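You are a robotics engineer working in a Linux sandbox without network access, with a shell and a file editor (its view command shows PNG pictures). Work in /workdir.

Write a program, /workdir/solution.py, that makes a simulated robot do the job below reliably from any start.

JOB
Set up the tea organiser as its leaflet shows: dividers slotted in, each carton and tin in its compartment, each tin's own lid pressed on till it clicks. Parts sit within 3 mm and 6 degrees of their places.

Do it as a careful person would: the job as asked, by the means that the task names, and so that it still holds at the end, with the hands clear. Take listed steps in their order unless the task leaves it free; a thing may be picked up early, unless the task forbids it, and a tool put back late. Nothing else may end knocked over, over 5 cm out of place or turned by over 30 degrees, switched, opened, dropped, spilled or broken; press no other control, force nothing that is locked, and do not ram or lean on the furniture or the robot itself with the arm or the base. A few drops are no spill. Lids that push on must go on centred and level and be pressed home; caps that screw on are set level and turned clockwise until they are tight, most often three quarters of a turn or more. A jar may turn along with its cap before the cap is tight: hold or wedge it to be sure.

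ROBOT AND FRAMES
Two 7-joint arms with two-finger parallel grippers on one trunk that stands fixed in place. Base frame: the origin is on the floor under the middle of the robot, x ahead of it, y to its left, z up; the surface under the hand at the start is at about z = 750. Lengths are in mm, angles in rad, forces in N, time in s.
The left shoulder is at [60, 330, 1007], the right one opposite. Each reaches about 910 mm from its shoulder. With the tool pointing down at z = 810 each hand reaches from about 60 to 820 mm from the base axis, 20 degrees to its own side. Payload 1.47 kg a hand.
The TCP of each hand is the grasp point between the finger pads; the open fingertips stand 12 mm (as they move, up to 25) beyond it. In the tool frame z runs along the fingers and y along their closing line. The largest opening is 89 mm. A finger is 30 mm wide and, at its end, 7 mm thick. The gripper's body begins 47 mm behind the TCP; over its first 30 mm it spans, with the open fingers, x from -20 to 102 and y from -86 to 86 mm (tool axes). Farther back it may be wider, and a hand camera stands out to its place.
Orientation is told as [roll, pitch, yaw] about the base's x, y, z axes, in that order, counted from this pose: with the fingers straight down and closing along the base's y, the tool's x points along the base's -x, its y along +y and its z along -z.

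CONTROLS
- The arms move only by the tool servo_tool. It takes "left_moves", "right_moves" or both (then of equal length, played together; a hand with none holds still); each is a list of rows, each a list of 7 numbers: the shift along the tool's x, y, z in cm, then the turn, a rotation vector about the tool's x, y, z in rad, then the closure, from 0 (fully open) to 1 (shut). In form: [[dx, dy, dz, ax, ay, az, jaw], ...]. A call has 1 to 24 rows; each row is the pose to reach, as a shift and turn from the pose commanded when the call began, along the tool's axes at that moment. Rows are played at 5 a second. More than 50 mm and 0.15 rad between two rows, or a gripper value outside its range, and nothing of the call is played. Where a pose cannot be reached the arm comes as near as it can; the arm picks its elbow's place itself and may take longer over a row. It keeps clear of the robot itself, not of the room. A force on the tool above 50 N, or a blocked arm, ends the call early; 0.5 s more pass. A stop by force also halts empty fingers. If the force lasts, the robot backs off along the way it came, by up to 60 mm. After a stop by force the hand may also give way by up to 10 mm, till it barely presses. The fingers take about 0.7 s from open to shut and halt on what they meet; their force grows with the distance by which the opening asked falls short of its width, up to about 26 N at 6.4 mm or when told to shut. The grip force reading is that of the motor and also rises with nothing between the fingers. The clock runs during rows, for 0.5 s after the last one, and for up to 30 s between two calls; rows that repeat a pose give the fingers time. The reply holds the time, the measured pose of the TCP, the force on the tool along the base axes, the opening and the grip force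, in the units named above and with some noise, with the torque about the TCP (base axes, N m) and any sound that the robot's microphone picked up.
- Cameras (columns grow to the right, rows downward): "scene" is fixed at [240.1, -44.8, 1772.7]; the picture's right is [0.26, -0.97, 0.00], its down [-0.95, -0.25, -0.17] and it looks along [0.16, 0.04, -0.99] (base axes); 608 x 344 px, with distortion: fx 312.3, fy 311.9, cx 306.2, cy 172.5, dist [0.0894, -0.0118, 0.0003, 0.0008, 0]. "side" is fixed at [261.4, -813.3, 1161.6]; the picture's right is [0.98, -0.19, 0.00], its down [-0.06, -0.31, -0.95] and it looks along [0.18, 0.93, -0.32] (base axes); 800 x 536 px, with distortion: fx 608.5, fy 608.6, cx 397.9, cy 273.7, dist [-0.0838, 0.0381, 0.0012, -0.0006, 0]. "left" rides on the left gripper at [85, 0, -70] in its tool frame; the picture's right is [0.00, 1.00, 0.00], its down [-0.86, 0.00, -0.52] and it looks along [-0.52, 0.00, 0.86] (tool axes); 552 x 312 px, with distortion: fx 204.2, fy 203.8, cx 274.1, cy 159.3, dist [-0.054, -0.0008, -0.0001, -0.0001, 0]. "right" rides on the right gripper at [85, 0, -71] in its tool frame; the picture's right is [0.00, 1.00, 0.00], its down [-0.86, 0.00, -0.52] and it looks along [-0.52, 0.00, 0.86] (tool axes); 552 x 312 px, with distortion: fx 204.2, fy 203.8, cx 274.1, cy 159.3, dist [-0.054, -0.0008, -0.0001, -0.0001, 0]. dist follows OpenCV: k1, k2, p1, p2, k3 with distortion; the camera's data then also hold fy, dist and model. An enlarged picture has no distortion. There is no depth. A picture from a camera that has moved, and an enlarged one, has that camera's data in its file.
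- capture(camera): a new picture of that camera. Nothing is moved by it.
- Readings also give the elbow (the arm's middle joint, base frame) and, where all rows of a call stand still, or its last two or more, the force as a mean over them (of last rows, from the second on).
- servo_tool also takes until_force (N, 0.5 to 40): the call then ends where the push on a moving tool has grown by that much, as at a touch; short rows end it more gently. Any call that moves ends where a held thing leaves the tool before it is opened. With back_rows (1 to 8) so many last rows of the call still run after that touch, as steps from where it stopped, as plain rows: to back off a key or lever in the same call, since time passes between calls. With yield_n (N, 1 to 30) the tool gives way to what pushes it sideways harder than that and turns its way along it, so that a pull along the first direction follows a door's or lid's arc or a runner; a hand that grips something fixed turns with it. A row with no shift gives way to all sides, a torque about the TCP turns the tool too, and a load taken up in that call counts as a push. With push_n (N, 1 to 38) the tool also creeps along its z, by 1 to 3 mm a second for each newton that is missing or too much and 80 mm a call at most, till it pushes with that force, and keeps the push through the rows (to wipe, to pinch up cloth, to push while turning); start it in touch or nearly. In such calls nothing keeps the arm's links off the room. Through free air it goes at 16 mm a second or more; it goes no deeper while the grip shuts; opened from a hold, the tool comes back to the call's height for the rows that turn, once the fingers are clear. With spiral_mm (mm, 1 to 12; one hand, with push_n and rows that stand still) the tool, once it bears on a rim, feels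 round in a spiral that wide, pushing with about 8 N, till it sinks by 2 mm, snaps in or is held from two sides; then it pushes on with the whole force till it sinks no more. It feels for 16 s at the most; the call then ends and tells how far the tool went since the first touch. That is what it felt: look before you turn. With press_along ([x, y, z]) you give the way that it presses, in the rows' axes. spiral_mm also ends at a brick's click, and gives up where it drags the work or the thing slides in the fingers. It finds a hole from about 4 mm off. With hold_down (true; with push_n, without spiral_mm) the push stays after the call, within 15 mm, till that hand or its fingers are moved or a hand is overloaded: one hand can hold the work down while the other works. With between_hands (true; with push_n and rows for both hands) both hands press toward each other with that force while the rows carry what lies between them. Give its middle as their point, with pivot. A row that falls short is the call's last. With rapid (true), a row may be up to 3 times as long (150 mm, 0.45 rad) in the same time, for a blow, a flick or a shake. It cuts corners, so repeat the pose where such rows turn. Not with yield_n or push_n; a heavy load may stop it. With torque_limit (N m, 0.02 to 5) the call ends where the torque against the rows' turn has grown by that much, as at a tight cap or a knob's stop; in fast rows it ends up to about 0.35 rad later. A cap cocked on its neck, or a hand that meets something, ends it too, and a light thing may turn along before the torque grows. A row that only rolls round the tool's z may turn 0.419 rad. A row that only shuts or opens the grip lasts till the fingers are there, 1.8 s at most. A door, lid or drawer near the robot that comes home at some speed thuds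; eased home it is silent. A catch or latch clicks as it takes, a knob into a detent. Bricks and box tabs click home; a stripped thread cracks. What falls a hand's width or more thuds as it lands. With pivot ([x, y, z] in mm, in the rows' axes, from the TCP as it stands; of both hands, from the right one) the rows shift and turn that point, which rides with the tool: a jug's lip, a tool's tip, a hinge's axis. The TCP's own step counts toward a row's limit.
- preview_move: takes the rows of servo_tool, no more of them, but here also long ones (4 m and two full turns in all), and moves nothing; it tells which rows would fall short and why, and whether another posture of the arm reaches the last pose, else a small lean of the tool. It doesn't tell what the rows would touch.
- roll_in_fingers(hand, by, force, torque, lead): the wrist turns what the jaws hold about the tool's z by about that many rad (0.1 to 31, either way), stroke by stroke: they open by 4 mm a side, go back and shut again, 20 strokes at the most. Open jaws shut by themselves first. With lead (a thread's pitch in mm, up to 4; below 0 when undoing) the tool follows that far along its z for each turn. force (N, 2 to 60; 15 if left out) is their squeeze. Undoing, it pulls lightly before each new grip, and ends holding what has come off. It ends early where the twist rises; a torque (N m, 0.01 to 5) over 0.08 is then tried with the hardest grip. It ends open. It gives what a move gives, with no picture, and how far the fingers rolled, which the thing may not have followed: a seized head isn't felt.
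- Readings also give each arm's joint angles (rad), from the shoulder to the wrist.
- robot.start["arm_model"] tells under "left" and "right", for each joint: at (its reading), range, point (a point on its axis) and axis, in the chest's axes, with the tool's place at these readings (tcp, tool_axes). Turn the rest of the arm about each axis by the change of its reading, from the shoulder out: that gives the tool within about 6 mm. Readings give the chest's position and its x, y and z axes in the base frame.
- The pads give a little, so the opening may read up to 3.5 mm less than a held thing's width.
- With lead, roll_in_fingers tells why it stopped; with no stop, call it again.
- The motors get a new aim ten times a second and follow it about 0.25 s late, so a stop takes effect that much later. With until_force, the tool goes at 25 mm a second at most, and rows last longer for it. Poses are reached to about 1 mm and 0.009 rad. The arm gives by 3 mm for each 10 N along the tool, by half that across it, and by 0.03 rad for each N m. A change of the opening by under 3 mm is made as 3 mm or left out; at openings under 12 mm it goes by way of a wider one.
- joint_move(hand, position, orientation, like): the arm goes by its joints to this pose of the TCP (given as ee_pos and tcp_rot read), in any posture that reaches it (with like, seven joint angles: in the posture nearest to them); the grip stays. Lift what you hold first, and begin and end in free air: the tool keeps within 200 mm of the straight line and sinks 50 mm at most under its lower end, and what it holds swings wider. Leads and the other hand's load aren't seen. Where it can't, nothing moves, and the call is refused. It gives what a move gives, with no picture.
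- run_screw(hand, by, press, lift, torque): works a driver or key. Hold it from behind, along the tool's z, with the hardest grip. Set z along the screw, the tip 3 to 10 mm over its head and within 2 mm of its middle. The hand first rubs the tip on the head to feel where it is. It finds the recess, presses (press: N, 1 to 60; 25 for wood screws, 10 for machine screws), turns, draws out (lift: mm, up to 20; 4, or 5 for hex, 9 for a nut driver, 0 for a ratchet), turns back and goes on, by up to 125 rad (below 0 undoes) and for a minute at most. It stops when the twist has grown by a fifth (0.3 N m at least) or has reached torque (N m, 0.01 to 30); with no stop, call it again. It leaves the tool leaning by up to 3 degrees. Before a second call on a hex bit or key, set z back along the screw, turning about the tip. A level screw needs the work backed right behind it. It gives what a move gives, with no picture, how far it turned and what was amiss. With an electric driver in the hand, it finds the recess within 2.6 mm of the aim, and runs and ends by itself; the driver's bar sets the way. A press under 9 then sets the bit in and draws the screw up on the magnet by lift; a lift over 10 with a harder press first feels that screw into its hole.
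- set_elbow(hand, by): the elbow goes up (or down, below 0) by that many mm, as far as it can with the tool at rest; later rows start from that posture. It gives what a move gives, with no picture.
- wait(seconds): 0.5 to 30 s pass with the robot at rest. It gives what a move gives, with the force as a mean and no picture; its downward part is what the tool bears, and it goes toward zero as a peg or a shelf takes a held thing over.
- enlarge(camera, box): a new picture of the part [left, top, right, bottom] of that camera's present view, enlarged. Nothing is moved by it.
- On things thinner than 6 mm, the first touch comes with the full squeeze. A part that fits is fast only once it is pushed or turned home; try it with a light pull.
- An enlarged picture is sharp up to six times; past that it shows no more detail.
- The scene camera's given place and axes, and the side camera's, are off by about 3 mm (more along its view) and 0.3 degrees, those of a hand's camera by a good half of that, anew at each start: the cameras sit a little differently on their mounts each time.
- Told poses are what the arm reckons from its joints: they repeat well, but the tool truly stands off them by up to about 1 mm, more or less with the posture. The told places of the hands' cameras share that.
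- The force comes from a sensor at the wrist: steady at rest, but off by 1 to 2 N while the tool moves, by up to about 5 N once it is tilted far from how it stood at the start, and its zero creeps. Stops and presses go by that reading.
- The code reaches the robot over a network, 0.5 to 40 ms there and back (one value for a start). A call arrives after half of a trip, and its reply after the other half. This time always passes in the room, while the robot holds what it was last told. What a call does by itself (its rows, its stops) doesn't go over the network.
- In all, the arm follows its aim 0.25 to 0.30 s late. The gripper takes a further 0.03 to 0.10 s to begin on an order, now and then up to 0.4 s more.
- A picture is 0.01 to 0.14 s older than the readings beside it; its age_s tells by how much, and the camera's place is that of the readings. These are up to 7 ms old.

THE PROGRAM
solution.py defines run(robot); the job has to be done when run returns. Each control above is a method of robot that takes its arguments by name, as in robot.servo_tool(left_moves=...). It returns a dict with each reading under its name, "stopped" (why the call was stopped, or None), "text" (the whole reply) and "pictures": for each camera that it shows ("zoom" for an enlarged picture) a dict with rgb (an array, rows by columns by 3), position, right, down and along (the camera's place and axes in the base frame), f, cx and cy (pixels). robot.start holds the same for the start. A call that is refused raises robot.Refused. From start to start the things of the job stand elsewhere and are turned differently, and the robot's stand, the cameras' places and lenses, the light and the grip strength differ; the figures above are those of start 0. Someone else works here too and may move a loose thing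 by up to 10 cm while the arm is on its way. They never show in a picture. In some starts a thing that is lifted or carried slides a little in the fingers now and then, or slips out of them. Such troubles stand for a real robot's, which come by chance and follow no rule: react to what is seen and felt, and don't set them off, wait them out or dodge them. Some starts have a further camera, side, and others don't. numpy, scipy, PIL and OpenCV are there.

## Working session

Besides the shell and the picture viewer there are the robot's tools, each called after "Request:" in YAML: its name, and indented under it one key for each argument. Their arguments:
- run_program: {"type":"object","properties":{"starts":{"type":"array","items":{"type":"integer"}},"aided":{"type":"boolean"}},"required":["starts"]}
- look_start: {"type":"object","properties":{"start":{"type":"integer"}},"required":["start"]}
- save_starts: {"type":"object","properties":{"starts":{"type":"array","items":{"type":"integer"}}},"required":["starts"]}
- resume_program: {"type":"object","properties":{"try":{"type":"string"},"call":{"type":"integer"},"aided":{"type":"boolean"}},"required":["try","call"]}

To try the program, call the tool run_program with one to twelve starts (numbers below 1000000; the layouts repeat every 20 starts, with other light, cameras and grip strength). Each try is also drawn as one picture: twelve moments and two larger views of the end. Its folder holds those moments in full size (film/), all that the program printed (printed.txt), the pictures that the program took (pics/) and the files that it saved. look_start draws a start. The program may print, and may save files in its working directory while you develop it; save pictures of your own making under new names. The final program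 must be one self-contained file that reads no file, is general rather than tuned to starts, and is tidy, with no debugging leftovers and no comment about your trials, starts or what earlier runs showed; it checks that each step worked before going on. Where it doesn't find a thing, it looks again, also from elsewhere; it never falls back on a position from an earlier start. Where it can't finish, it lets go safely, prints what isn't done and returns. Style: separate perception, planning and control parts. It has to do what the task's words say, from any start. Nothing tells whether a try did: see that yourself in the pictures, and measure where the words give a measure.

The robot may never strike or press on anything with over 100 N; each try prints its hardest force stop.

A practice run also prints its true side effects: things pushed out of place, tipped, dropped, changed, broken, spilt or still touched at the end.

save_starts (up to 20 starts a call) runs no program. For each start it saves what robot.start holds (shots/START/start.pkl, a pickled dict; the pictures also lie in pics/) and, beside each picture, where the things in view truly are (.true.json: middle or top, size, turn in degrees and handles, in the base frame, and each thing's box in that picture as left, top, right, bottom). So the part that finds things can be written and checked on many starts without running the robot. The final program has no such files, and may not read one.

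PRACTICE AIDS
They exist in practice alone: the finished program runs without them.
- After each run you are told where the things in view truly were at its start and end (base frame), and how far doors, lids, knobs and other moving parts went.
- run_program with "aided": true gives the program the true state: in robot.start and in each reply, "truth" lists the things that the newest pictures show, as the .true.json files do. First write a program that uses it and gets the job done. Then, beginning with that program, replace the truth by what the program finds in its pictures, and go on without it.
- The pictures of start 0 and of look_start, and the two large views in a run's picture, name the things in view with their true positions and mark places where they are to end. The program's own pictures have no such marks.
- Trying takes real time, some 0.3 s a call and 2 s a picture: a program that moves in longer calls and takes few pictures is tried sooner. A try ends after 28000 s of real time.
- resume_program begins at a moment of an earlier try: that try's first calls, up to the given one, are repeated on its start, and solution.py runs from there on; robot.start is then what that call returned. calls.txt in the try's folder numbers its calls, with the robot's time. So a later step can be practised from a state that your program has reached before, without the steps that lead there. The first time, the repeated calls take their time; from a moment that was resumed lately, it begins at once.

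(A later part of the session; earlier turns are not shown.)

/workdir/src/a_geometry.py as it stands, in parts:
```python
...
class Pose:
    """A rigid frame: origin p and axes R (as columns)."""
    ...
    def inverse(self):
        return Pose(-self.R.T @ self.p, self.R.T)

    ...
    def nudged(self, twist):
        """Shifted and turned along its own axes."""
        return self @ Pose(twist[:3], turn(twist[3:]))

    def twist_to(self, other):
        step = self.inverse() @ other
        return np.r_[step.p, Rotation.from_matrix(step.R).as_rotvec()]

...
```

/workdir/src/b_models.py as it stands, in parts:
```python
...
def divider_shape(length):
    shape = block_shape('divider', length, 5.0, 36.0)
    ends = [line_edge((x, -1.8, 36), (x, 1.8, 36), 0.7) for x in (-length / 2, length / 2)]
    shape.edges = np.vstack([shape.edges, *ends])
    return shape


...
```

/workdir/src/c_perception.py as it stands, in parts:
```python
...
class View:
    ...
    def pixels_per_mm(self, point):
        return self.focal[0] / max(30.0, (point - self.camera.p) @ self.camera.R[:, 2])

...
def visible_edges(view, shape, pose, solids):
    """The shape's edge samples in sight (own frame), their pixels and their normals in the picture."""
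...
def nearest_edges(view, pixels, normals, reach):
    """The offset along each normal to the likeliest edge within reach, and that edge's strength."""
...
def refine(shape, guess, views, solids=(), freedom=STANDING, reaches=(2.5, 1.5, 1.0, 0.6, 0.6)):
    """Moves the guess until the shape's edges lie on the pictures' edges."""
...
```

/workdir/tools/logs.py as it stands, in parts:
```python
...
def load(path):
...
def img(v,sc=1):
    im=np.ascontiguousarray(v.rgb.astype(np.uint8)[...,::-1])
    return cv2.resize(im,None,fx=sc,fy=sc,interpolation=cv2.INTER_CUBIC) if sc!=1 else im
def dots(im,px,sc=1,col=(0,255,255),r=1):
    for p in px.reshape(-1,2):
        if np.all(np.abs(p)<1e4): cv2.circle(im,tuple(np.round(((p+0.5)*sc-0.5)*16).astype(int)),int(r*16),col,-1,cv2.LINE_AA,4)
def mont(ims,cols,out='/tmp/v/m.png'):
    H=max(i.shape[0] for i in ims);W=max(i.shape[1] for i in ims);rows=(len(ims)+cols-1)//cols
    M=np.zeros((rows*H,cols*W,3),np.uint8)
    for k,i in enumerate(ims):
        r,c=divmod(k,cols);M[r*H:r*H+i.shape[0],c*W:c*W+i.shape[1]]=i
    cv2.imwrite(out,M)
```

```bash
cd /workdir && cat src/d_planning.py src/e_control.py
```

```text
from c_perception import *
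# ======================================================================================
# Planning
# ======================================================================================

TRANSIT = TABLE + 133.0       # all that travels over the table stays above this height
GRIP_DEPTH = {'divider': 18.0, 'carton': 24.0, 'tin': 16.5, 'lid': 8.6}
APPROACH_GAP, RELEASE_GAP = 5.0, 2.3      # between each finger and the part


class Arm:
    """What an arm can reach with its elbow up and its tool pointing about down."""
    SPIN_LIMIT = 2.75

    def __init__(self, side):
        self.side, self.shoulder = side, np.array([60.0, 330.0 * side, 1007.0])
        self.rest = np.array([340.0, 470.0 * side, 1060.0])

    def bearing(self, point):
        return np.arctan2(*(point - self.shoulder)[1::-1])

    def spin(self, pose):
        """The angle of the last joint."""
        return wrap(self.side * (pose.yaw - self.bearing(pose.p)) - np.pi)

    def pose_at(self, point, spin):
        point = np.array(point, float)
        spin = np.clip(spin, -self.SPIN_LIMIT, self.SPIN_LIMIT)
        return tool_pose(*point, self.bearing(point) + self.side * (spin + np.pi))

    def nearest_pose(self, point, yaw):
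        return self.pose_at(point, self.spin(tool_pose(*point, yaw)))

    def lookout(self, point, spin):
        """A pose high over the point, or as near to that as the arm reaches."""
        offset = point[:2] - self.shoulder[:2]
        distance = np.linalg.norm(offset)
        return self.pose_at((*(self.shoulder[:2] + offset * np.clip(distance, 260, 630) / distance), TABLE + 250), spin)

    def stretch(self, pose):
        """The distance from the shoulder to the wrist."""
        outward = turn(UP * self.bearing(pose.p))[:, 0]
        return np.linalg.norm(pose @ (0, 0, -269.0) - 76.0 * outward - self.shoulder)

    def reaches(self, pose, height):
        """Whether the tool can come down to the pose from the height."""
        return abs(self.spin(pose)) < self.SPIN_LIMIT and all(
            150 < self.stretch(end) < 632 for end in (pose, pose.at_height(height)))

    def posture(self, pose):
        return [float(-self.side * self.bearing(pose.p)), 0.0, 0.0, 2.0, 0.0, 1.2, float(self.spin(pose))]

    def route(self, start, goal, height):
        """Up to the height, across while the wrist turns the way that it can, and down."""
        ends = [pose.at_height(max(height, pose.p[2])) for pose in (start, goal)]
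        states = [np.r_[pose.p, self.spin(pose), tool_pose(*pose.p, pose.yaw).twist_to(pose)] for pose in ends]
        change = states[1] - states[0]
        count = int(max(np.linalg.norm(change[:3]) / 40, abs(change[3]) / 0.11)) + 1
        across = [self.pose_at(state[:3], state[3]).nudged(state[4:])
                  for state in np.linspace(*states, count + 1)[1:-1]]
        rising = [ends[0]] * 2 * bool(start.p[2] < height - 1)
        sinking = [ends[1]] * 2 * bool(goal.p[2] < height - 1)
        return [*rising, *across, *sinking, goal]


def clearance(tool, opening, obstacles):
    """The least distance between the hand and the obstacles as it comes straight down to the pose."""
    near = obstacles[(np.linalg.norm(obstacles[:, :2] - tool.p[:2], axis=1) < 135)
                     & (obstacles[:, 2] > tool.p[2] - 40)]
    if len(near) == 0:
        return 20.0
    local, boxes = (tool.inverse() @ near)[:, None], hand_boxes(opening)
    gaps = np.maximum(boxes[:, 0] - local, local - boxes[:, 1])
    gaps[..., 2] = local[..., 2] - boxes[:, 1, 2]
    distances = np.linalg.norm(np.maximum(gaps, 0), axis=2) + np.minimum(gaps.max(axis=2), 0)
    return min(20.0, distances.min())


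def grip_on(part, yaw, lean):
    """The tool's pose in the part's frame.  A divider is held with one end under the camera."""
    length, width, height = part.shape.size
    along = length / 2 - 87.5 if part.kind == 'divider' else 0.0
    depth = GRIP_DEPTH[part.kind] - 15.7 * abs(np.sin(lean)) * (part.kind == 'lid')
    tips = tool_pose(0, 0, height - depth, yaw).nudged([along, 0, 0, 0, lean, 0])
    return tips @ Pose((0, 0, -fingertip(width)))


@dataclass
class Plan:
    arm: Arm
    grip: Pose                # the tool in the part's frame
    seat: Pose                # the part in its home's frame
    room: tuple               # the hand's clearance where it takes the part and where it leaves it


def plan_move(scene, part, arms, any_way_round=False):
    """The arm and grip that take the part to its place with the most room; None if none reaches."""
    step = np.pi / 24
    width = part.shape.size[1]
    count = round(2 * np.pi / (part.shape.symmetry or step))
    yaws = np.arange(count) * 2 * np.pi / count
    turns = [0] if part.kind == 'tin' and not any_way_round else range(count)
    around_pick = scene.obstacles(part)
    around_place = scene.obstacles(part, part.home)
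    if part.kind == 'divider':
        around_place = around_place[:0]
    best_merit, best = -np.inf, None
    for lean in (0.0, 0.12, -0.12, 0.22, -0.22, 0.32, -0.32):
        grips = [grip_on(part, yaw, lean) for yaw in yaws]
        height = TRANSIT + grips[0].p[2]
        picks = [part.pose @ grip for grip in grips]
        drops = [part.home.pose @ part.place @ grip for grip in grips]
        pick_room = [clearance(pose, width + 2 * APPROACH_GAP, around_pick) for pose in picks]
        drop_room = [clearance(pose, width + 2 * RELEASE_GAP, around_place) for pose in drops]
        for arm in arms:
            drop_spins = {j: arm.spin(pose) for j, pose in enumerate(drops) if arm.reaches(pose, height)}
            for i in (i for i, pose in enumerate(picks) if arm.reaches(pose, height)):
                effort = 8 * abs(lean) + 0.003 * arm.stretch(picks[i])
                for k in (k for k in turns if (i + k) % count in drop_spins):
                    j = (i + k) % count
                    room = pick_room[i], drop_room[j]
                    merit = (min(*room, 4.0) + 0.15 * min(room[0], 12.0) + 0.3 * min(room[1], 6.0)
                             - effort - 0.1 * abs(drop_spins[j] - arm.spin(picks[i])))
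                    if merit > best_merit:
                        seat = part.place @ Pose.level(0, 0, 0, yaws[k])
                        best_merit, best = merit, Plan(arm, grips[i], seat, room)
        if best and min(best.room) > 0.5:
            break
    return best
from d_planning import *
# ======================================================================================
# Control
# ======================================================================================

ROW_SHIFT, ROW_TURN, MAX_ROWS = 42.0, 0.14, 24
RUN_UP = np.array([0, 0, -6.0, 0.02, 0.02, 0.02])     # the arm ignores small steps, so it backs off first


class Setback(Exception):
    """A step did not work and has to be begun again."""


class Hand:
    """One arm with its gripper and camera."""

    def __init__(self, robot, name):
        self.robot, self.name = robot, name
        self.arm = Arm(1 if name == 'left' else -1)
        self.read(robot.start)
        self.aim = self.pose                       # the commanded pose, which the rows count from
        self.opening = FULL_OPENING
        self.load = None                           # the held part's pose in the tool frame
        self.parked = False
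        self.heard = ''
        self.correction = np.zeros(6)
        self.table_tone = None
        self.start_view = View(robot.start['pictures'][name])
        self.mount = self.pose.inverse() @ self.start_view.told

    def read(self, reply):
        def value(key):
            return np.array(reply[f'{self.name}_{key}'], float)

        self.reply = reply
        self.pose = Pose(value('ee_pos'), Rotation.from_euler('xyz', value('tcp_rot')).as_matrix()
                         @ POINTING_DOWN)
        self.width = float(value('grip_width'))
        self.force, self.moment = value('contact_force'), value('moment')

    def follow(self, poses, step=ROW_SHIFT, **options):
        """Goes through the poses in straight lines.  Returns why it was stopped, or None."""
        waypoints, last = [], self.aim
        for pose in poses:
            twist = last.twist_to(pose)
            count = int(max(np.linalg.norm(twist[:3]) / step, np.linalg.norm(twist[3:]) / ROW_TURN)) + 1
            waypoints += [last.nudged(twist * k / count) for k in range(1, count + 1)]
            last = pose
        closure = float(np.clip(1 - self.opening / FULL_OPENING, 0, 1))
        self.parked = False
        while waypoints:
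            batch, waypoints = waypoints[:MAX_ROWS], waypoints[MAX_ROWS:]
            rows = [[*map(float, self.aim.twist_to(pose) * [0.1, 0.1, 0.1, 1, 1, 1]), closure]
                    for pose in batch]
            self.read(self.robot.servo_tool(**{f'{self.name}_moves': rows}, **options))
            self.heard += self.reply['text']
            if self.reply['stopped']:
                self.aim = self.pose
                return self.reply['stopped']
            self.aim = batch[-1]
        return None

    def move(self, *poses):
        """A move through free air."""
        stopped = self.follow([*poses, poses[-1]])
        if stopped:
            raise Setback(f'the {self.name} arm was stopped: {stopped}')

    def travel(self, goal, hanging=26.0):
        """Goes to the pose over everything on the table; hanging is how far below the TCP the load ends."""
        self.move(*self.arm.route(self.aim, goal, TRANSIT + hanging))
        self.aim = self.pose

    def settle(self, goal, tolerance=0.4):
        """Comes exactly to a pose close by."""
        for _ in range(3):
            error = self.pose.twist_to(goal)
            if max(np.linalg.norm(error[:3]), 100 * np.linalg.norm(error[3:])) < tolerance:
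                break
            self.move(goal.nudged(RUN_UP), goal)
            self.aim = self.pose

    def lower(self, height, speed=25.0, force=4.0):
        """Goes straight down to the height, or till it touches.  Returns whether it touched."""
        return bool(self.follow([self.aim.at_height(height)], step=speed / 5 if speed < 25 else ROW_SHIFT,
                                until_force=force))

    def rise(self, height):
        self.move(self.aim.at_height(height))

    def set_opening(self, opening):
        self.opening = float(np.clip(opening, 0, FULL_OPENING))
        self.follow([self.aim] * 2)

    def swing_to(self, pose):
        """Goes to the pose by the joints, ending with the elbow up."""
        angles = Rotation.from_matrix(pose.R @ POINTING_DOWN).as_euler('xyz')
        self.read(self.robot.joint_move(hand=self.name, position=pose.p.tolist(),
                                        orientation=angles.tolist(), like=self.arm.posture(pose)))
        self.aim = self.pose

    def park(self):
        if not self.parked:
            self.travel(self.arm.pose_at(self.arm.rest, self.arm.spin(self.aim)))
        self.parked = True

    def look(self, points=None):
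        """A picture from the hand's camera; with points, enlarged around them."""
        if points is None:
            picture = self.robot.capture(camera=self.name)['pictures'][self.name]
        else:
            box = frame_around(self.start_view, self.start_view.project(points, self.pose @ self.mount))
            picture = self.robot.enlarge(camera=self.name, box=box)['pictures']['zoom']
        fingers = [Solid.box(*box).placed(self.pose, 1.0) for box in hand_boxes(self.width, camera=False)]
        return View(picture, self.correction, fingers, self.table_tone)
```

```bash
cd /workdir && cat src/f_job.py tools/x_debug.py tools/logs.py tools/build.py
```

```text
from e_control import *
# ======================================================================================
# The job
# ======================================================================================

ATTEMPTS = 6
HOVER = {'divider': RIM - FLOOR + 3.0, 'carton': RIM - FLOOR + 10.0, 'tin': RIM - FLOOR + 10.0, 'lid': 30.0}


def around(part, margin):
    return part.pose @ part.shape.corners(margin)


class Job:
    def __init__(self, robot):
        self.robot, self.scene = robot, Scene()
        self.hands = [Hand(robot, 'right'), Hand(robot, 'left')]

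    def hand_for(self, arm):
        """The hand of that arm, once the other one is out of its way."""
        hand, other = self.hands if self.hands[0].arm is arm else self.hands[::-1]
        other.park()
        return hand

    def plan(self, part):
        plan = plan_move(self.scene, part, [hand.arm for hand in self.hands])
        if plan is None:
            raise Setback('it is out of reach')
        return plan

    # ---- Looking ------------------------------------------------------------------------

    def clear_arms(self):
        for hand in self.hands:
            hand.swing_to(hand.arm.pose_at(hand.arm.rest, -2.4))
            hand.parked = True

    def overview(self):
        """Views of the whole table: from the scene camera, and from two places for each hand."""
        for hand in self.hands:
            hand.park()
        whole = View(self.robot.start['pictures']['scene'])
        box = frame_around(whole, whole.project(grid((210, 760), (-360, 330), [TABLE + 30]).reshape(-1, 3)))
        views = {None: [View(self.robot.enlarge(camera='scene', box=box)['pictures']['zoom'])]}
        for hand in self.hands:
            side, views[hand] = hand.arm.side, []
            self.hand_for(hand.arm)
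            for pose in (tool_pose(470, 270 * side, 1060, -side * np.pi / 2), tool_pose(275, 110 * side, 1060, 0)):
                hand.travel(pose)
                views[hand].append(hand.look())
        for hand, taken in views.items():
            for view in taken:
                view.table_tone = view.measure_table_tone()
            if hand:
                hand.table_tone = taken[-1].table_tone
        return views

    def calibrate(self, hand):
        """Looks at the organiser from its four sides, which corrects the camera's mounting."""
        organiser = self.scene.organiser
        self.hand_for(hand.arm)
        yaws = organiser.pose.yaw + np.arange(4) * np.pi / 2
        poses = [hand.arm.nearest_pose(tool_pose(*organiser.pose.p[:2], TABLE + 175, yaw) @ (40, 0, 0), yaw)
                 for yaw in yaws]
        views = []
        for pose in sorted(poses, key=hand.arm.spin, reverse=hand.arm.spin(hand.aim) > 0):
            hand.travel(pose)
            views.append(hand.look(around(organiser, 4)))
        correction, fit = calibrate(organiser.shape, organiser.pose, views, ())
        if fit.support < 0.8:
            raise Setback('the organiser is not where it was seen')
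        hand.correction, organiser.pose = correction, fit.pose.levelled(TABLE)
        return views

    def survey(self):
        scene = self.scene
        taken = self.overview()
        views = sum(taken.values(), [])
        if not scene.find(scene.organiser, views):
            raise Setback('the organiser was not found')
        close_views = []
        for hand in self.hands[::-1]:
            close_views += self.calibrate(hand)
            for view in taken[hand]:
                view.camera = view.told.nudged(hand.correction)
        align(taken[None][0], scene.organiser)
        for part in scene.of_kind('stand', 'lid', 'carton', 'tin'):
            if not scene.find(part, views):
                raise Setback(f'the {part.name} was not found')
        scene.find_dividers(views)
        if not scene.find_front(views + close_views):
            raise Setback('the name plate was not found')
        scene.map_clutter(views)

    def look_for(self, hand, part):
        """Finds a part that has been moved: from above its last place, else from all around."""
        while part.holder:
            part = part.holder
        spin = hand.arm.spin(hand.aim)
        views = []
        for turned in (spin, spin - 2.0 * np.sign(spin or 1)):
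            hand.travel(hand.arm.lookout(part.pose.p, turned))
            views.append(hand.look())
        if self.scene.find(part, views, part.pose.p[:2] + [[-130], [130]]):
            return
        if not self.scene.find(part, views + sum(self.overview().values(), [])):
            raise Setback(f'the {part.name} was not found')

    def watch(self, hand, part):
        """Takes a close look at a part.  Returns whether it stood about where it was expected."""
        expected = part.pose
        if not self.scene.sight(part, [hand.look(around(part, 10))]):
            self.look_for(hand, part)
            return False
        return np.linalg.norm((expected.inverse() @ part.pose) @ part.shape.corners() - part.shape.corners(),
                              axis=1).max() < 6

    def read_tin(self, hand, tin):
        """Looks at the tin's wall from one side after another till an end of its label shows."""
        views = []
        for _ in range(5):
            views.append(hand.look(around(tin, 6)))
            if not self.scene.sight(tin, views[-1:]):
                return False
            yaw, settled = read_label(tin.pose, views, self.scene.solids(tin))
            tin.pose = Pose.level(*tin.pose.p, yaw)
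            if settled:
                return True
            point = tin.pose.p[:2]
            seen = [view.camera.p[:2] - point for view in views]
            sides = [hand.arm.nearest_pose((*point, hand.aim.p[2]), yaw + np.pi / 2 + end * LABEL_SPAN)
                     for end in (-1, 1)]
            hand.travel(min(sides, key=lambda pose: max(pose.R[:2, 0] @ ray for ray in seen)))
        return False

    # ---- Taking and placing -------------------------------------------------------------

    def approach(self, part):
        """Brings a hand over the part, and follows the part if it has been moved."""
        label_read = part.kind != 'tin'
        for _ in range(ATTEMPTS):
            plan = self.plan(part)
            hand = self.hand_for(plan.arm)
            hand.opening = FULL_OPENING
            hand.travel((part.pose @ plan.grip).at_height(TRANSIT + 26))
            if not self.watch(hand, part):
                label_read = part.kind != 'tin'
            elif not label_read:
                label_read = self.read_tin(hand, part)
            else:
                hand.opening = part.shape.size[1] + 2 * APPROACH_GAP
                hand.set_opening(hand.opening)
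                hand.lower((part.pose @ plan.grip).p[2] + GRIP_DEPTH[part.kind] + 10)
                if self.watch(hand, part):
                    return hand, plan
                label_read = part.kind != 'tin'
        raise Setback('it does not show where it is expected')

    def take(self, part):
        hand, plan = self.approach(part)
        goal = part.pose @ plan.grip
        hand.settle(goal.at_height(hand.aim.p[2]), 0.6)
        if hand.lower(goal.p[2]):
            raise Setback('the fingers met something on the way down')
        hand.load = hand.pose.inverse() @ part.pose
        hand.set_opening(0)
        if not -4.0 < hand.width - part.shape.size[1] < 2.5:
            raise Setback('the fingers did not close on it')
        part.holder, part.pose = None, None
        return hand, plan

    def aim_at_seat(self, hand, part, plan, gap):
        """Measures the held part and its home together.  Returns the tool pose with the part over its seat."""
        home = part.home
        part.pose = hand.pose @ hand.load
        views = [hand.look(np.vstack([around(home, 4), around(part, 4)]))]
        if part.kind == 'divider':
            views.append(hand.look(hand.pose @ grid((60, 92), (-12, 12), (5, 45)).reshape(-1, 3)))
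        fit = locate_held(part.shape, part.pose, hand.pose, views)
        if fit.support > 0.5:
            hand.load = hand.pose.inverse() @ fit.pose
        for view in views:
            view.blockers += [solid.placed(hand.pose @ hand.load, 0.7) for solid in part.shape.solids]
        part.pose = None
        if not self.scene.sight(home, views):
            raise Setback(f'the {home.name} is not where it was seen')
        seat = (home.pose @ plan.seat).shifted(UP * gap)
        error = np.abs((seat.inverse() @ hand.pose @ hand.load) @ part.shape.corners() - part.shape.corners())
        return seat @ hand.load.inverse(), error[:4, :2].max()

    def put(self, hand, part, plan):
        hanging = (part.home.pose @ plan.seat @ hand.load.inverse()).p[2] - (part.home.pose @ plan.seat).p[2]
        hand.travel((part.home.pose @ plan.seat @ hand.load.inverse()).at_height(TRANSIT + hanging), hanging)
        gap = HOVER[part.kind]
        goal, error = self.aim_at_seat(hand, part, plan, gap)
        hand.settle(goal.at_height(hand.aim.p[2]), 1.0)
        if hand.lower(goal.p[2]):
            raise Setback('it met something on the way down')
        tolerance = 0.2 if part.kind == 'divider' else 0.5
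        for _ in range(5):
            goal, error = self.aim_at_seat(hand, part, plan, gap)
            if error < tolerance:
                break
            hand.settle(goal, tolerance)
        seated = goal.p[2] - gap
        if part.kind == 'divider':
            hand.lower(seated - 2, 7) 
        elif part.kind == 'lid':
            hand.lower(seated + 12) or hand.lower(seated - 2, 5, 15)
        else:
            hand.lower(seated + 4) or hand.lower(seated - 2, 5, 3)
        if hand.pose.p[2] > seated + 2.5 and part.kind != 'lid':
            raise Setback('it does not go in')
        part.pose, part.holder = part.home.pose @ plan.seat, part.home
        hand.set_opening(max(part.shape.size[1] + 2 * RELEASE_GAP, 14))
        hand.load = None
        if part.kind == 'lid':
            self.press(hand, part)
        hand.rise(TRANSIT + 26)
        self.scene.sight(part, [hand.look(around(part, 8))])

    def press(self, hand, lid):
        top = lid.pose.p[2] + lid.shape.size[2] + fingertip(0)
        hand.rise(top + 15)
        hand.set_opening(0)
        hand.settle(tool_pose(*lid.pose.p[:2], top + 15, hand.aim.yaw), 1.0)
        hand.lower(top - 12, 5, 30)

    def run(self):
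        self.clear_arms()
        self.survey()
        for step in self.scene.steps:
            for part in step:
                hand, plan = self.take(part)
                self.put(hand, part, plan)
        for hand in self.hands:
            hand.park()


def run(robot):
    Job(robot).run()
import pickle, traceback, sys, time as _time
np.set_printoptions(precision=2,suppress=True,linewidth=200)
LOG=[];TRACE=[];CTX={'n':0}
def tr(*a): TRACE.append('%d t%.0f '%(CTX['n'],CTX.get('clock',0))+' '.join(str(x) for x in a))
def ps(p): return None if p is None else '(%.1f %.1f %.1f|%.2f t%.2f)'%(*p.p,np.degrees(p.yaw),np.degrees(p.tilt))
def fmt(x):
    if isinstance(x,Pose): return ps(x)
    if isinstance(x,Part): return x.name+str(ps(x.pose))
    if isinstance(x,Fit): return 'fit%s s%.2f n%d'%(ps(x.pose),x.support,x.count)
    if isinstance(x,Plan): return 'plan %s room %.1f/%.1f grip%s'%('RL'[x.arm.side>0],*x.room,ps(x.grip))
    if isinstance(x,Hand): return x.name
    if isinstance(x,(float,np.floating)): return '%.2f'%x
    if isinstance(x,tuple): return ' '.join(fmt(y) for y in x)
    if isinstance(x,(bool,np.bool_,str,int,type(None),np.ndarray)): return str(x)
    return ''
def spy(owner,name):
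    f=owner[name] if isinstance(owner,dict) else getattr(owner,name)
    def g(*a,**k):
        try: r=f(*a,**k)
        except Setback as e: tr(name,*[fmt(x) for x in a if isinstance(x,(Part,Hand))],'SETBACK',e);raise
        tr(name,*[fmt(x) for x in a if isinstance(x,(Part,Hand))],'->',fmt(r));return r
    if isinstance(owner,dict): owner[name]=g
    else: setattr(owner,name,g)
class Proxy:
    def __init__(s,r): s.r=r;s.start=r.start;s.Refused=r.Refused
    def __getattr__(s,n):
        def g(**k):
            r=getattr(s.r,n)(**k);CTX['n']+=1;CTX['clock']=r.get('clock',0);CTX['truth']=r.get('truth',CTX.get('truth'))
            if n in('servo_tool','joint_move'):
                h=k.get('hand') or ('left' if 'left_moves' in k else 'right');t=r['text'];i=t.lower().find('sound')
                tr('  ',n[0],h[0],len(k.get(h+'_moves',[])),{a:b for a,b in k.items() if a[-5:]!='moves' and n[0]=='s'} or '',r[h+'_ee_pos'],r[h+'_tcp_rot'],'w',r[h+'_grip_width'],'F',r[h+'_contact_force'],r[h+'_moment'],'el',int(r[h+'_elbow'][2]),(r['stopped'] or '')[:110],t[i:i+90].split('\n')[0] if i>=0 else '')
                CTX.setdefault('texts',{})[CTX['n']]=t
            return r
        return g
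_View=View.__init__
def _vi(s,*a,**k): _View(s,*a,**k);s.call=CTX['n'];s.hand=None;s.tag='';LOG.append(s)
View.__init__=_vi
_look=Hand.look
def _lk(s,*a,**k):
    v=_look(s,*a,**k);v.hand=s.name;v.tool=s.pose;v.tag=sys._getframe(1).f_code.co_name;v.truth=CTX.get('truth');v.load=s.load and (s.load.p,s.load.R);return v
Hand.look=_lk
def dump():
    out=[]
    for v in LOG:
        d=dict(v.__dict__);d.update(rgb=v.rgb.astype(np.uint8),told=(v.told.p,v.told.R),camera=(v.camera.p,v.camera.R),_cache={},blockers=[(b.normals,b.offsets) for b in v.blockers])
        if 'tool' in d:d['tool']=(v.tool.p,v.tool.R)
        out.append(d)
    pickle.dump((out,CTX.get('truth0')),open('log.pkl','wb'));pickle.dump(CTX.get('texts'),open('texts.pkl','wb'))
    open('trace.txt','w').write('\n'.join(TRACE)+'\n')
for n in ('sight','find','find_front'): spy(Scene,n)
for n in [k for k in vars(Job) if k[0]!='_' and k not in('hand_for','overview')]: spy(Job,n)
for n in ('locate_held','calibrate','read_label'): spy(globals(),n)
_run=run
def run(robot):
    CTX['truth0']=robot.start.get('truth');t=_time.time()
    try: _run(Proxy(robot))
    except Exception: print(traceback.format_exc()[-700:])
    finally: dump();print('calls',CTX['n'],'setbacks',sum('SETBACK' in x for x in TRACE),'real %.0f'%(_time.time()-t))
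import sys,pickle,numpy as np,cv2
sys.path.insert(0,'/workdir/src')
from c_perception import *
np.set_printoptions(precision=3,suppress=True,linewidth=200)
def load(path):
    L,T=pickle.load(open(path,'rb'));V=[]
    for d in L:
        v=View.__new__(View);v.__dict__.update(d);v._cache={}
        v.told=Pose(*d['told']);v.camera=Pose(*d['camera']) if 'camera' in d else v.told;v.rgb=d['rgb'].astype(np.float32)
        v.blockers=[Solid(*b) for b in d['blockers']]
        if 'tool' in d:v.tool=Pose(*d['tool'])
        V.append(v)
    return V,T
def tpose(t): return Pose.level(*t['centre'][:2],t['foot_top_z'][0],np.radians(t['yaw']))
def th(T,n): return [t for t in T if t['name']==n][0]
def img(v,sc=1):
    im=np.ascontiguousarray(v.rgb.astype(np.uint8)[...,::-1])
    return cv2.resize(im,None,fx=sc,fy=sc,interpolation=cv2.INTER_CUBIC) if sc!=1 else im
def dots(im,px,sc=1,col=(0,255,255),r=1):
    for p in px.reshape(-1,2):
        if np.all(np.abs(p)<1e4): cv2.circle(im,tuple(np.round(((p+0.5)*sc-0.5)*16).astype(int)),int(r*16),col,-1,cv2.LINE_AA,4)
def mont(ims,cols,out='/tmp/v/m.png'):
    H=max(i.shape[0] for i in ims);W=max(i.shape[1] for i in ims);rows=(len(ims)+cols-1)//cols
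    M=np.zeros((rows*H,cols*W,3),np.uint8)
    for k,i in enumerate(ims):
        r,c=divmod(k,cols);M[r*H:r*H+i.shape[0],c*W:c*W+i.shape[1]]=i
    cv2.imwrite(out,M)
import sys,re,glob
# build.py [extra files...]: concatenates src/[a-f]_*.py (+ extras) into solution.py
out=[]
for f in sorted(glob.glob('/workdir/src/[a-f]_*.py'))+sys.argv[1:]:
    s=re.sub(r'^from [a-f]_\w+ import \*\n','',open(f).read(),flags=re.M)
    out.append(s.strip('\n'))
open('/workdir/solution.py','w').write('\n\n\n'.join(out)+'\n')
```

```bash
cd /workdir && ls runs runs/009* && cat runs/009*/trace.txt 2>/dev/null | cut -c1-200 | tail -60; cat tools/x_motion.py
```

```text
runs:
002_start0
002_start12
003_start12
004_start0
005_start0
007_start0
007_start7
008_start0
009_start0
010_start0
011_start0

runs/009_start0:
calls.txt
film
film.png
log.pkl
pics
printed.txt
solution.py
texts.pkl
trace.txt
33 t0 find sweetener carton(381.5 198.9 750.0|50.84 t0.00) -> True
33 t0 find sugar carton(501.3 162.7 750.0|83.16 t0.00) -> True
33 t0 find stirrer carton(625.0 186.5 750.0|50.54 t0.00) -> True
33 t0 find green tin(314.5 -190.7 750.0|0.10 t0.00) -> True
33 t0 find red tin(396.0 -195.9 750.0|-0.04 t0.00) -> True
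33 t0 find blue tin(540.7 -198.8 750.0|0.32 t0.00) -> True
33 t0 find_front -> True
33 t0 survey -> None
33 t0 plan long divider(347.2 -39.7 754.0|90.79 t0.00) -> plan R room 6.6/20.0 grip(-10.5 0.0 43.1|-0.00 t0.00)
34 t94    s r 5  [346.3, -49.4, 909.0] [-0.002, 0.007, 1.581] w 88.8 F [-0.1, -0.1, 0.1] [0.01, -0.01, 0.0] el 1305  
35 t0 sight long divider(347.8 -39.3 754.0|90.60 t0.00) -> fit(347.8 -39.3 754.3|90.60 t0.01) s0.98 n147
35 t0 watch right long divider(347.8 -39.3 754.0|90.60 t0.00) -> True
36 t96    s r 2  [346.6, -49.4, 909.1] [0.0, 0.007, 1.581] w 14.4 F [-0.1, -0.1, 0.1] [0.01, -0.01, 0.0] el 1305  
37 t100    s r 2 {'until_force': 4.0} [346.7, -48.9, 824.8] [0.0, 0.007, 1.581] w 14.4 F [-0.1, 0.0, 0.2] [0.0, 0.0, 0.01] el 1298  
38 t0 sight long divider(347.7 -36.9 754.0|90.57 t0.00) -> fit(347.7 -36.9 754.1|90.57 t0.01) s0.85 n108
38 t0 watch right long divider(347.7 -36.9 754.0|90.57 t0.00) -> True
38 t0 approach long divider(347.7 -36.9 754.0|90.57 t0.00) -> right plan R room 6.6/20.0 grip(-10.5 0.0 43.1|-0.00 t0.00)
39 t101    s r 3  [348.3, -47.7, 825.0] [0.002, -0.002, 1.576] w 14.4 F [-0.1, -0.1, 0.0] [0.0, -0.01, 0.0] el 1298  
40 t103    s r 1 {'until_force': 4.0} [348.2, -47.4, 797.1] [0.002, -0.002, 1.578] w 14.4 F [-0.2, -0.1, 0.0] [0.01, -0.01, 0.0] el 1294  
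41 t104    s r 2  [348.1, -47.4, 797.2] [0.002, -0.002, 1.581] w 4.8 F [-0.4, -0.1, 0.3] [0.01, -0.03, 0.0] el 1294  
41 t104 take long dividerNone -> right plan R room 6.6/20.0 grip(-10.5 0.0 43.1|-0.00 t0.00)
42 t106    s r 10  [471.9, -32.1, 925.6] [0.0, -0.002, 1.438] w 4.8 F [0.1, -0.1, 0.1] [0.0, 0.02, 0.0] el 1286  
44 t0 locate_held -> fit(471.8 -20.9 889.5|82.48 t5.08) s0.99 n111
44 t0 sight organiser(472.2 -22.8 750.0|-97.82 t0.00) -> fit(472.2 -22.8 749.9|-97.82 t0.01) s0.96 n373
44 t0 aim_at_seat right long dividerNone -> (471.6 -30.8 831.9|82.22 t4.97) 2.14
45 t108    s r 3  [471.2, -30.8, 926.0] [-0.028, 0.084, 1.428] w 4.8 F [-0.2, -0.2, -0.2] [0.01, -0.02, 0.0] el 1283  
46 t112    s r 3 {'until_force': 4.0} [471.3, -30.7, 831.8] [-0.028, 0.086, 1.428] w 4.8 F [-0.1, -0.5, -0.2] [-0.02, 0.01, 0.0] el 1267  
48 t0 locate_held -> fit(472.0 -23.2 794.8|81.88 t0.24) s1.00 n111
48 t0 sight organiser(472.3 -23.1 750.0|-97.81 t0.00) -> fit(472.3 -23.1 749.6|-97.81 t0.08) s1.00 n247
48 t0 aim_at_seat right long dividerNone -> (471.5 -30.6 832.0|82.26 t5.11) 0.79
49 t114    s r 3  [471.5, -30.2, 832.0] [-0.028, 0.084, 1.44] w 4.8 F [-0.1, 0.0, 0.0] [-0.01, -0.01, 0.0] el 1267  
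50 t115    s r 3  [471.7, -30.5, 832.2] [-0.031, 0.082, 1.431] w 4.8 F [-0.1, -0.1, -0.1] [0.01, -0.01, 0.0] el 1266  
51 t116    s r 3  [470.9, -30.8, 831.7] [-0.033, 0.079, 1.433] w 4.8 F [-0.1, -0.2, -0.2] [0.03, -0.01, 0.0] el 1267  
53 t0 locate_held -> fit(472.1 -23.2 794.9|82.21 t0.37) s1.00 n112
53 t0 sight organiser(472.6 -21.8 750.0|-97.74 t0.00) -> fit(472.6 -21.8 749.9|-97.74 t0.08) s0.98 n248
53 t0 aim_at_seat right long dividerNone -> (471.5 -29.2 831.8|82.32 t5.19) 1.42
54 t118    s r 3  [471.9, -29.5, 831.9] [-0.033, 0.089, 1.43] w 4.8 F [-0.1, 0.1, -0.1] [-0.02, 0.0, 0.0] el 1267  
55 t119    s r 3  [471.6, -29.0, 832.0] [-0.033, 0.086, 1.435] w 4.8 F [-0.1, -0.1, -0.1] [0.0, 0.0, 0.01] el 1267  
56 t120    s r 3  [471.4, -29.1, 831.5] [-0.023, 0.085, 1.435] w 4.8 F [-0.1, 0.0, -0.1] [0.0, 0.0, 0.0] el 1266  
58 t0 locate_held -> fit(472.0 -21.0 794.7|82.23 t0.44) s1.00 n111
58 t0 sight organiser(472.4 -20.6 750.0|-97.71 t0.00) -> fit(472.4 -20.6 749.7|-97.71 t0.08) s0.98 n247
58 t0 aim_at_seat right long dividerNone -> (471.5 -28.7 831.8|82.38 t5.17) 0.46
59 t122    s r 3  [471.4, -28.9, 831.6] [-0.035, 0.086, 1.435] w 4.8 F [-0.2, -0.2, -0.1] [0.03, -0.02, 0.01] el 1266  
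60 t123    s r 3  [471.2, -28.8, 832.1] [-0.035, 0.082, 1.433] w 4.8 F [-0.2, -0.1, -0.2] [0.01, -0.03, 0.0] el 1267  
61 t124    s r 3  [471.5, -28.6, 831.8] [-0.028, 0.087, 1.435] w 4.8 F [-0.2, 0.0, 0.0] [-0.01, -0.02, 0.0] el 1266  
63 t0 locate_held -> fit(472.5 -20.9 794.7|82.28 t0.16) s0.99 n111
63 t0 sight organiser(472.6 -20.3 750.0|-97.67 t0.00) -> fit(472.6 -20.3 749.6|-97.67 t0.08) s1.00 n246
63 t0 aim_at_seat right long dividerNone -> (471.5 -28.1 832.0|82.40 t5.21) 0.59
64 t126    s r 3  [471.8, -28.1, 832.5] [-0.028, 0.084, 1.436] w 4.8 F [0.0, -0.1, -0.3] [0.01, 0.0, 0.0] el 1266  
65 t127    s r 3  [471.5, -27.8, 831.6] [-0.031, 0.085, 1.442] w 4.8 F [0.0, -0.1, -0.2] [0.0, 0.01, 0.0] el 1266  
66 t129    s r 3  [471.6, -28.1, 831.8] [-0.035, 0.088, 1.428] w 4.8 F [0.0, 0.0, -0.2] [-0.01, 0.01, 0.0] el 1266  
68 t0 locate_held -> fit(472.7 -20.6 794.8|81.94 t0.29) s0.99 n111
68 t0 sight organiser(472.7 -20.0 750.0|-97.67 t0.00) -> fit(472.7 -20.0 749.4|-97.67 t0.08) s1.00 n247
68 t0 aim_at_seat right long dividerNone -> (471.8 -27.7 832.0|82.38 t5.22) 0.75
69 t130    s r 3  [472.5, -27.6, 832.7] [-0.024, 0.082, 1.44] w 4.8 F [-0.3, -0.1, -0.2] [0.0, -0.04, 0.0] el 1266  
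70 t131    s r 3  [470.6, -28.4, 831.1] [-0.032, 0.084, 1.437] w 4.8 F [-0.1, -0.3, 0.0] [0.03, -0.01, 0.0] el 1267  
71 t133    s r 3  [472.2, -27.0, 833.0] [-0.033, 0.091, 1.429] w 4.8 F [-0.2, -0.1, -0.2] [0.01, -0.02, 0.0] el 1266  
72 t134    s r 24 {'until_force': 4.0} [472.2, -27.4, 826.8] [-0.033, 0.094, 1.429] w 4.8 F [-0.3, -0.2, 0.8] [-0.11, 0.0, -0.01] el 1264 stopped in row 7 (right hand): the force on the tool changed b
72 t134 put right long dividerNone SETBACK it does not go in
72 t134 run SETBACK it does not go in
def run(robot):
    np.set_printoptions(precision=2,suppress=True,linewidth=200)
    f=open('out.txt','w')
    L,R=Hand(robot,'left'),Hand(robot,'right')
    for h in (L,R): h.swing_to(h.arm.pose_at(h.arm.rest,-2.4))
    h=R;G=tool_pose(472.3,-50.2,880.1,1.44);h.swing_to(G);h.aim=G
    sh=organiser_shape();O=Pose.level(472,-23,750,np.radians(-97.8));ref=[]
    def rep(tag):
        v=h.look(O@sh.corners(4));fit=locate(sh,O,[v],reach=4.0,freedom=np.array([30,30,30,.1,.1,.1]));fit=refine(sh,fit.pose,[v],freedom=np.array([30,30,30,.1,.1,.1]),reaches=(.6,.6))
        cam=fit.pose.inverse()@v.camera
        if not ref: ref.append(h.pose@h.mount@cam.inverse())
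        true=ref[0]@cam@h.mount.inverse()
        def d(p): return np.r_[p.p-G.p].round(2),(Rotation.from_matrix(p.R@G.R.T).as_rotvec()*1000).round(1)
        print(tag,'true',*d(true),'read',*d(h.pose),file=f)
    rep('swing')
    rng=np.random.default_rng(0)
    for name,amp,n in (('z6',[0,0,6,0,0,0],4),('xyz',[4,4,4,0,0,0],6),('rot',[0,0,0,.03,.03,.03],6),('yaw',[0,0,0,0,0,.05],4)):
        for k in range(n):
            s=rng.choice([-1,1],6);tw=np.array(amp)*s*rng.uniform(0.8,1.2,6)
            h.follow([G.nudged(tw),G,G]);rep(name+''.join('+-'[int(x<0)] for x in tw if x))
    for k in range(1,11): h.follow([G.shifted([0.3*k,0,0])]*2);rep('x%.1f'%(0.3*k))
    for k in range(1,11): h.follow([Pose(G.p,turn([0,0,0.003*k])@G.R)]*2);rep('yaw%d'%(3*k))
    for k in range(1,11): h.follow([Pose(G.p,turn([0.003*k,0,0])@G.R)]*2);rep('roll%d'%(3*k))
    for k in range(1,7): h.follow([G.shifted([0,0,-4*k])]*2);rep('down%d'%(4*k))
```

```bash
cd /workdir && cat > /tmp/t1.py <<'E'
import sys;sys.path.insert(0,'/workdir/tools')
from logs import *
V,T=load('runs/009_start0/log.pkl')
for i,v in enumerate(V): print(i,v.call,v.tag,v.hand,v.rgb.shape,v.focal,len(v.blockers))
S=[v for v in V if v.call in (43,44,47,48)]
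mont([img(v) for v in S],2)
E
python3 /tmp/t1.py
```

```text
0 0  None (312, 552, 3) [204.2 203.8] 0
1 0  None (312, 552, 3) [204.2 203.8] 0
2 2  None (344, 608, 3) [312.3 311.9] 0
3 3  None (346, 608, 3) [504.5 504.5] 0
4 6 overview right (312, 552, 3) [204.2 203.8] 16
5 9 overview right (312, 552, 3) [204.2 203.8] 16
6 13 overview left (312, 552, 3) [204.2 203.8] 16
7 16 overview left (312, 552, 3) [204.2 203.8] 16
8 18 calibrate left (315, 552, 3) [517.6 517.6] 16
9 20 calibrate left (315, 552, 3) [368.4 368.4] 16
10 22 calibrate left (315, 552, 3) [517.3 517.3] 16
11 24 calibrate left (315, 552, 3) [368.4 368.4] 16
12 27 calibrate right (315, 552, 3) [514.1 514.1] 16
13 29 calibrate right (315, 552, 3) [367.1 367.1] 16
14 31 calibrate right (315, 552, 3) [517.3 517.3] 16
15 33 calibrate right (315, 552, 3) [368.4 368.4] 16
16 35 watch right (315, 552, 3) [300.1 300.1] 16
17 38 watch right (315, 552, 3) [193.8 193.8] 16
18 43 aim_at_seat right (315, 552, 3) [178.4 178.4] 17
19 44 aim_at_seat right (315, 552, 3) [610.3 610.3] 17
20 47 aim_at_seat right (315, 552, 3) [167. 167.] 17
21 48 aim_at_seat right (315, 552, 3) [610.3 610.3] 17
22 52 aim_at_seat right (315, 552, 3) [165. 165.] 17
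23 53 aim_at_seat right (315, 552, 3) [610.3 610.3] 17
24 57 aim_at_seat right (315, 552, 3) [165.7 165.7] 17
25 58 aim_at_seat right (315, 552, 3) [610.3 610.3] 17
26 62 aim_at_seat right (315, 552, 3) [167.8 167.8] 17
27 63 aim_at_seat right (315, 552, 3) [610.3 610.3] 17
28 67 aim_at_seat right (315, 552, 3) [166.5 166.5] 17
29 68 aim_at_seat right (315, 552, 3) [610.3 610.3] 17
```

View /tmp/v/m.png

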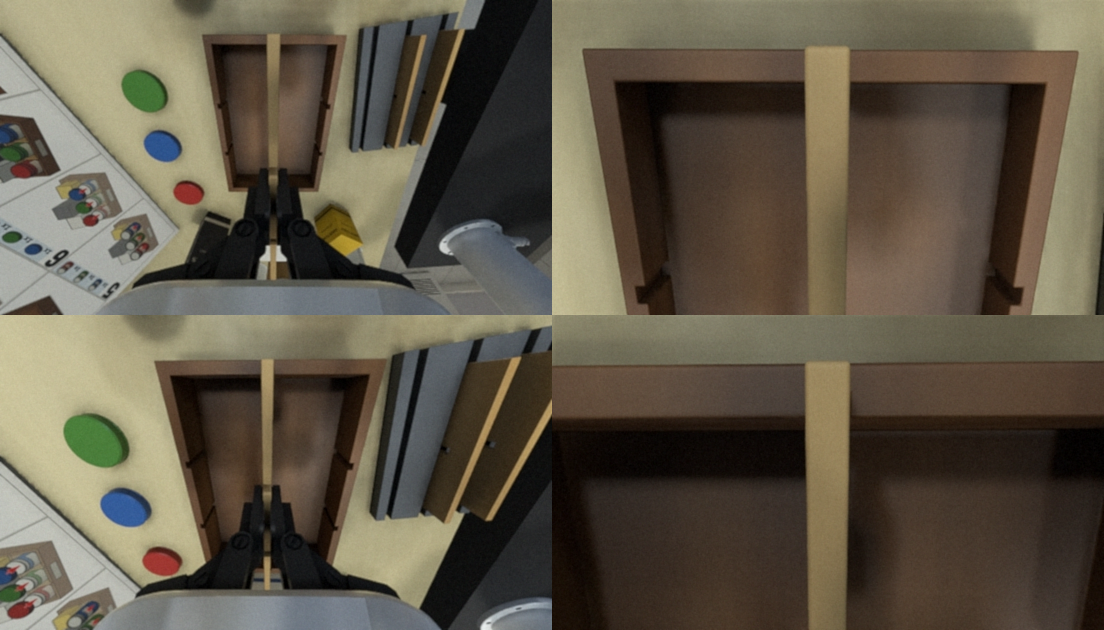

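```bash
cd /workdir && cat > /tmp/t2.py <<'E'
import sys;sys.path.insert(0,'/workdir/tools')
from logs import *
V,T=load('runs/009_start0/log.pkl')
sh=divider_shape(196.)
for a,b in ((18,19),(20,21),(22,23),(28,29)):
    vs=[V[a],V[b]]
    for v in vs: v.blockers=v.blockers[:16]
    tool=vs[0].tool
    L=Pose(*V[18].load)
    g=tool@L
    for fr in ([5,.5,.01,1e-4,1e-4,.01],[5,.5,5,1e-4,1e-4,.01],[5,.5,5,1e-4,.1,.01]):
        f=refine(sh,g,vs,freedom=np.array(fr),reaches=(4,2.5,1.5,1,.6,.6))
        print(a,fr,g.twist_to(f.pose)*[1,1,1,1e3,1e3,1e3],round(f.support,2),f.count)
print(L.p,L.R)
v=V[21];f=refine(sh,v.tool@L,[V[20],v],freedom=np.array([5,.5,.01,1e-4,1e-4,.01]),reaches=(4,2.5,1.5,1,.6,.6))
pts,px,n=visible_edges(v,sh,f.pose,())
off,st=nearest_edges(v,px,n,4)
print(np.c_[pts,off,off/v.pixels_per_mm(f.pose@pts[0]),st].round(2)[::2])
print(v.rgb[120,250:305,0].astype(int))
E
python3 /tmp/t2.py
```

```text
18 [5, 0.5, 0.01, 0.0001, 0.0001, 0.01] [ 1.501  0.113 -0.    -0.    -0.    -3.826] 0.6 98
18 [5, 0.5, 5, 0.0001, 0.0001, 0.01] [ 1.51   0.112 -0.006 -0.    -0.    -3.839] 0.59 98
18 [5, 0.5, 5, 0.0001, 0.1, 0.01] [  3.628   0.072   2.826   0.01  -35.794  -4.148] 0.71 70
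20 [5, 0.5, 0.01, 0.0001, 0.0001, 0.01] [ 0.375 -0.153 -0.     0.    -0.    -4.252] 0.54 100
20 [5, 0.5, 5, 0.0001, 0.0001, 0.01] [ 0.367 -0.152 -0.1    0.    -0.    -4.253] 0.53 100
20 [5, 0.5, 5, 0.0001, 0.1, 0.01] [  2.421  -0.12    3.424  -0.026 -42.911  -3.742] 0.79 72
22 [5, 0.5, 0.01, 0.0001, 0.0001, 0.01] [ 0.77  -0.465  0.     0.001  0.    -3.975] 0.54 100
22 [5, 0.5, 5, 0.0001, 0.0001, 0.01] [ 0.799 -0.472  0.384  0.001 -0.    -4.029] 0.55 100
22 [5, 0.5, 5, 0.0001, 0.1, 0.01] [  2.447  -0.48    2.758   0.01  -27.984  -4.042] 0.78 74
28 [5, 0.5, 0.01, 0.0001, 0.0001, 0.01] [ 0.923 -0.254 -0.     0.    -0.    -3.866] 0.52 98
28 [5, 0.5, 5, 0.0001, 0.0001, 0.01] [ 0.93  -0.255 -0.169  0.    -0.    -3.882] 0.52 98
28 [5, 0.5, 5, 0.0001, 0.1, 0.01] [  2.197  -0.266   2.245  -0.008 -28.45   -3.924] 0.76 78
[-10.377   0.333  43.122] [[-1.     0.003 -0.002]
 [ 0.003  1.     0.002]
 [ 0.002  0.002 -1.   ]]
[[-98.     0.     0.    -0.28  -0.05   0.01]
 [-76.     2.5   36.     0.01   0.     0.4 ]
 [-84.     2.5   36.     0.19   0.03   0.45]
 [-92.     2.5   36.     0.05   0.01   0.54]
 [-98.     0.    36.    -0.53  -0.08   0.01]
 [-92.    -2.5   36.     0.33   0.05   0.73]
 [-84.    -2.5   36.    -0.21  -0.03   0.36]
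 [-76.    -2.5   36.    -0.22  -0.04   0.34]
 [-98.     2.5    2.    -0.2   -0.03   0.01]
 [-98.     2.5   10.     0.     0.     0.02]
 [-98.     2.5   18.     0.13   0.02   0.02]
 [-98.     2.5   26.     0.89   0.14   0.02]
 [-98.     2.5   34.    -0.64  -0.1    0.04]
 [-98.    -2.5    6.    -2.83  -0.46   0.01]
 [-98.    -2.5   14.    -2.61  -0.42   0.01]
 [-98.    -2.5   22.    -0.85  -0.14   0.01]
 [-98.    -2.5   30.    -1.03  -0.17   0.02]
 [-98.    -1.44  36.     1.88   0.3    0.01]
 [-98.     0.    36.     0.53   0.08   0.01]
 [-98.     1.44  36.    -1.97  -0.32   0.01]]
[ 13  12  34  83 127 140 145 147 148 146 148 150 149 148 148 148 148 149 151 153 156 152 154 154 151 148 147 152 156 154 155 156 154 150 152 153 155 153 153 154 154 155 154 153 145 133 112  73  44
  36  38  41  39  39  38]
```

```bash
cd /workdir && cat > /tmp/t2.py <<'E'
import sys;sys.path.insert(0,'/workdir/tools')
from logs import *
V,T=load('runs/009_start0/log.pkl')
sh=divider_shape(196.)
L=Pose(*V[18].load)
ims=[]
for a in (19,21):
    v=V[a];v.blockers=v.blockers[:16]
    print(v.tool.inverse()@v.camera.p, v.tool.inverse()@v.told.p,v.centre)
    im=img(v,1)
    for dx,c in ((0,(0,255,255)),(-2.4,(0,0,255))):
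        pts,px,n=visible_edges(v,sh,v.tool@L.nudged([dx,0,0,0,0,0]),())
        dots(im,px,1,c)
    ims.append(im)
    print(v.rgb[30:70,276,0].astype(int))
mont(ims,2)
E
python3 /tmp/t2.py
```

```text
[ 86.437   0.735 -73.036] [ 85.091   0.62  -70.87 ] [274.6 450.4]
[117 116 121 117 116 115 115 116 117 116 114 114 112 110 114 120 137 154 161 164 168 169 168 165 165 164 167 166 162 162 164 165 163 162 159 160 160 160 163 160]
[ 86.93    0.39  -72.508] [ 85.582   0.279 -70.344] [274.6 450.4]
[114 114 112 115 114 112 113 114 112 114 114 112 110 111 113 120 132 143 150 154 159 157 152 155 155 155 154 154 154 154 153 155 154 155 159 160 156 152 152 157]
```

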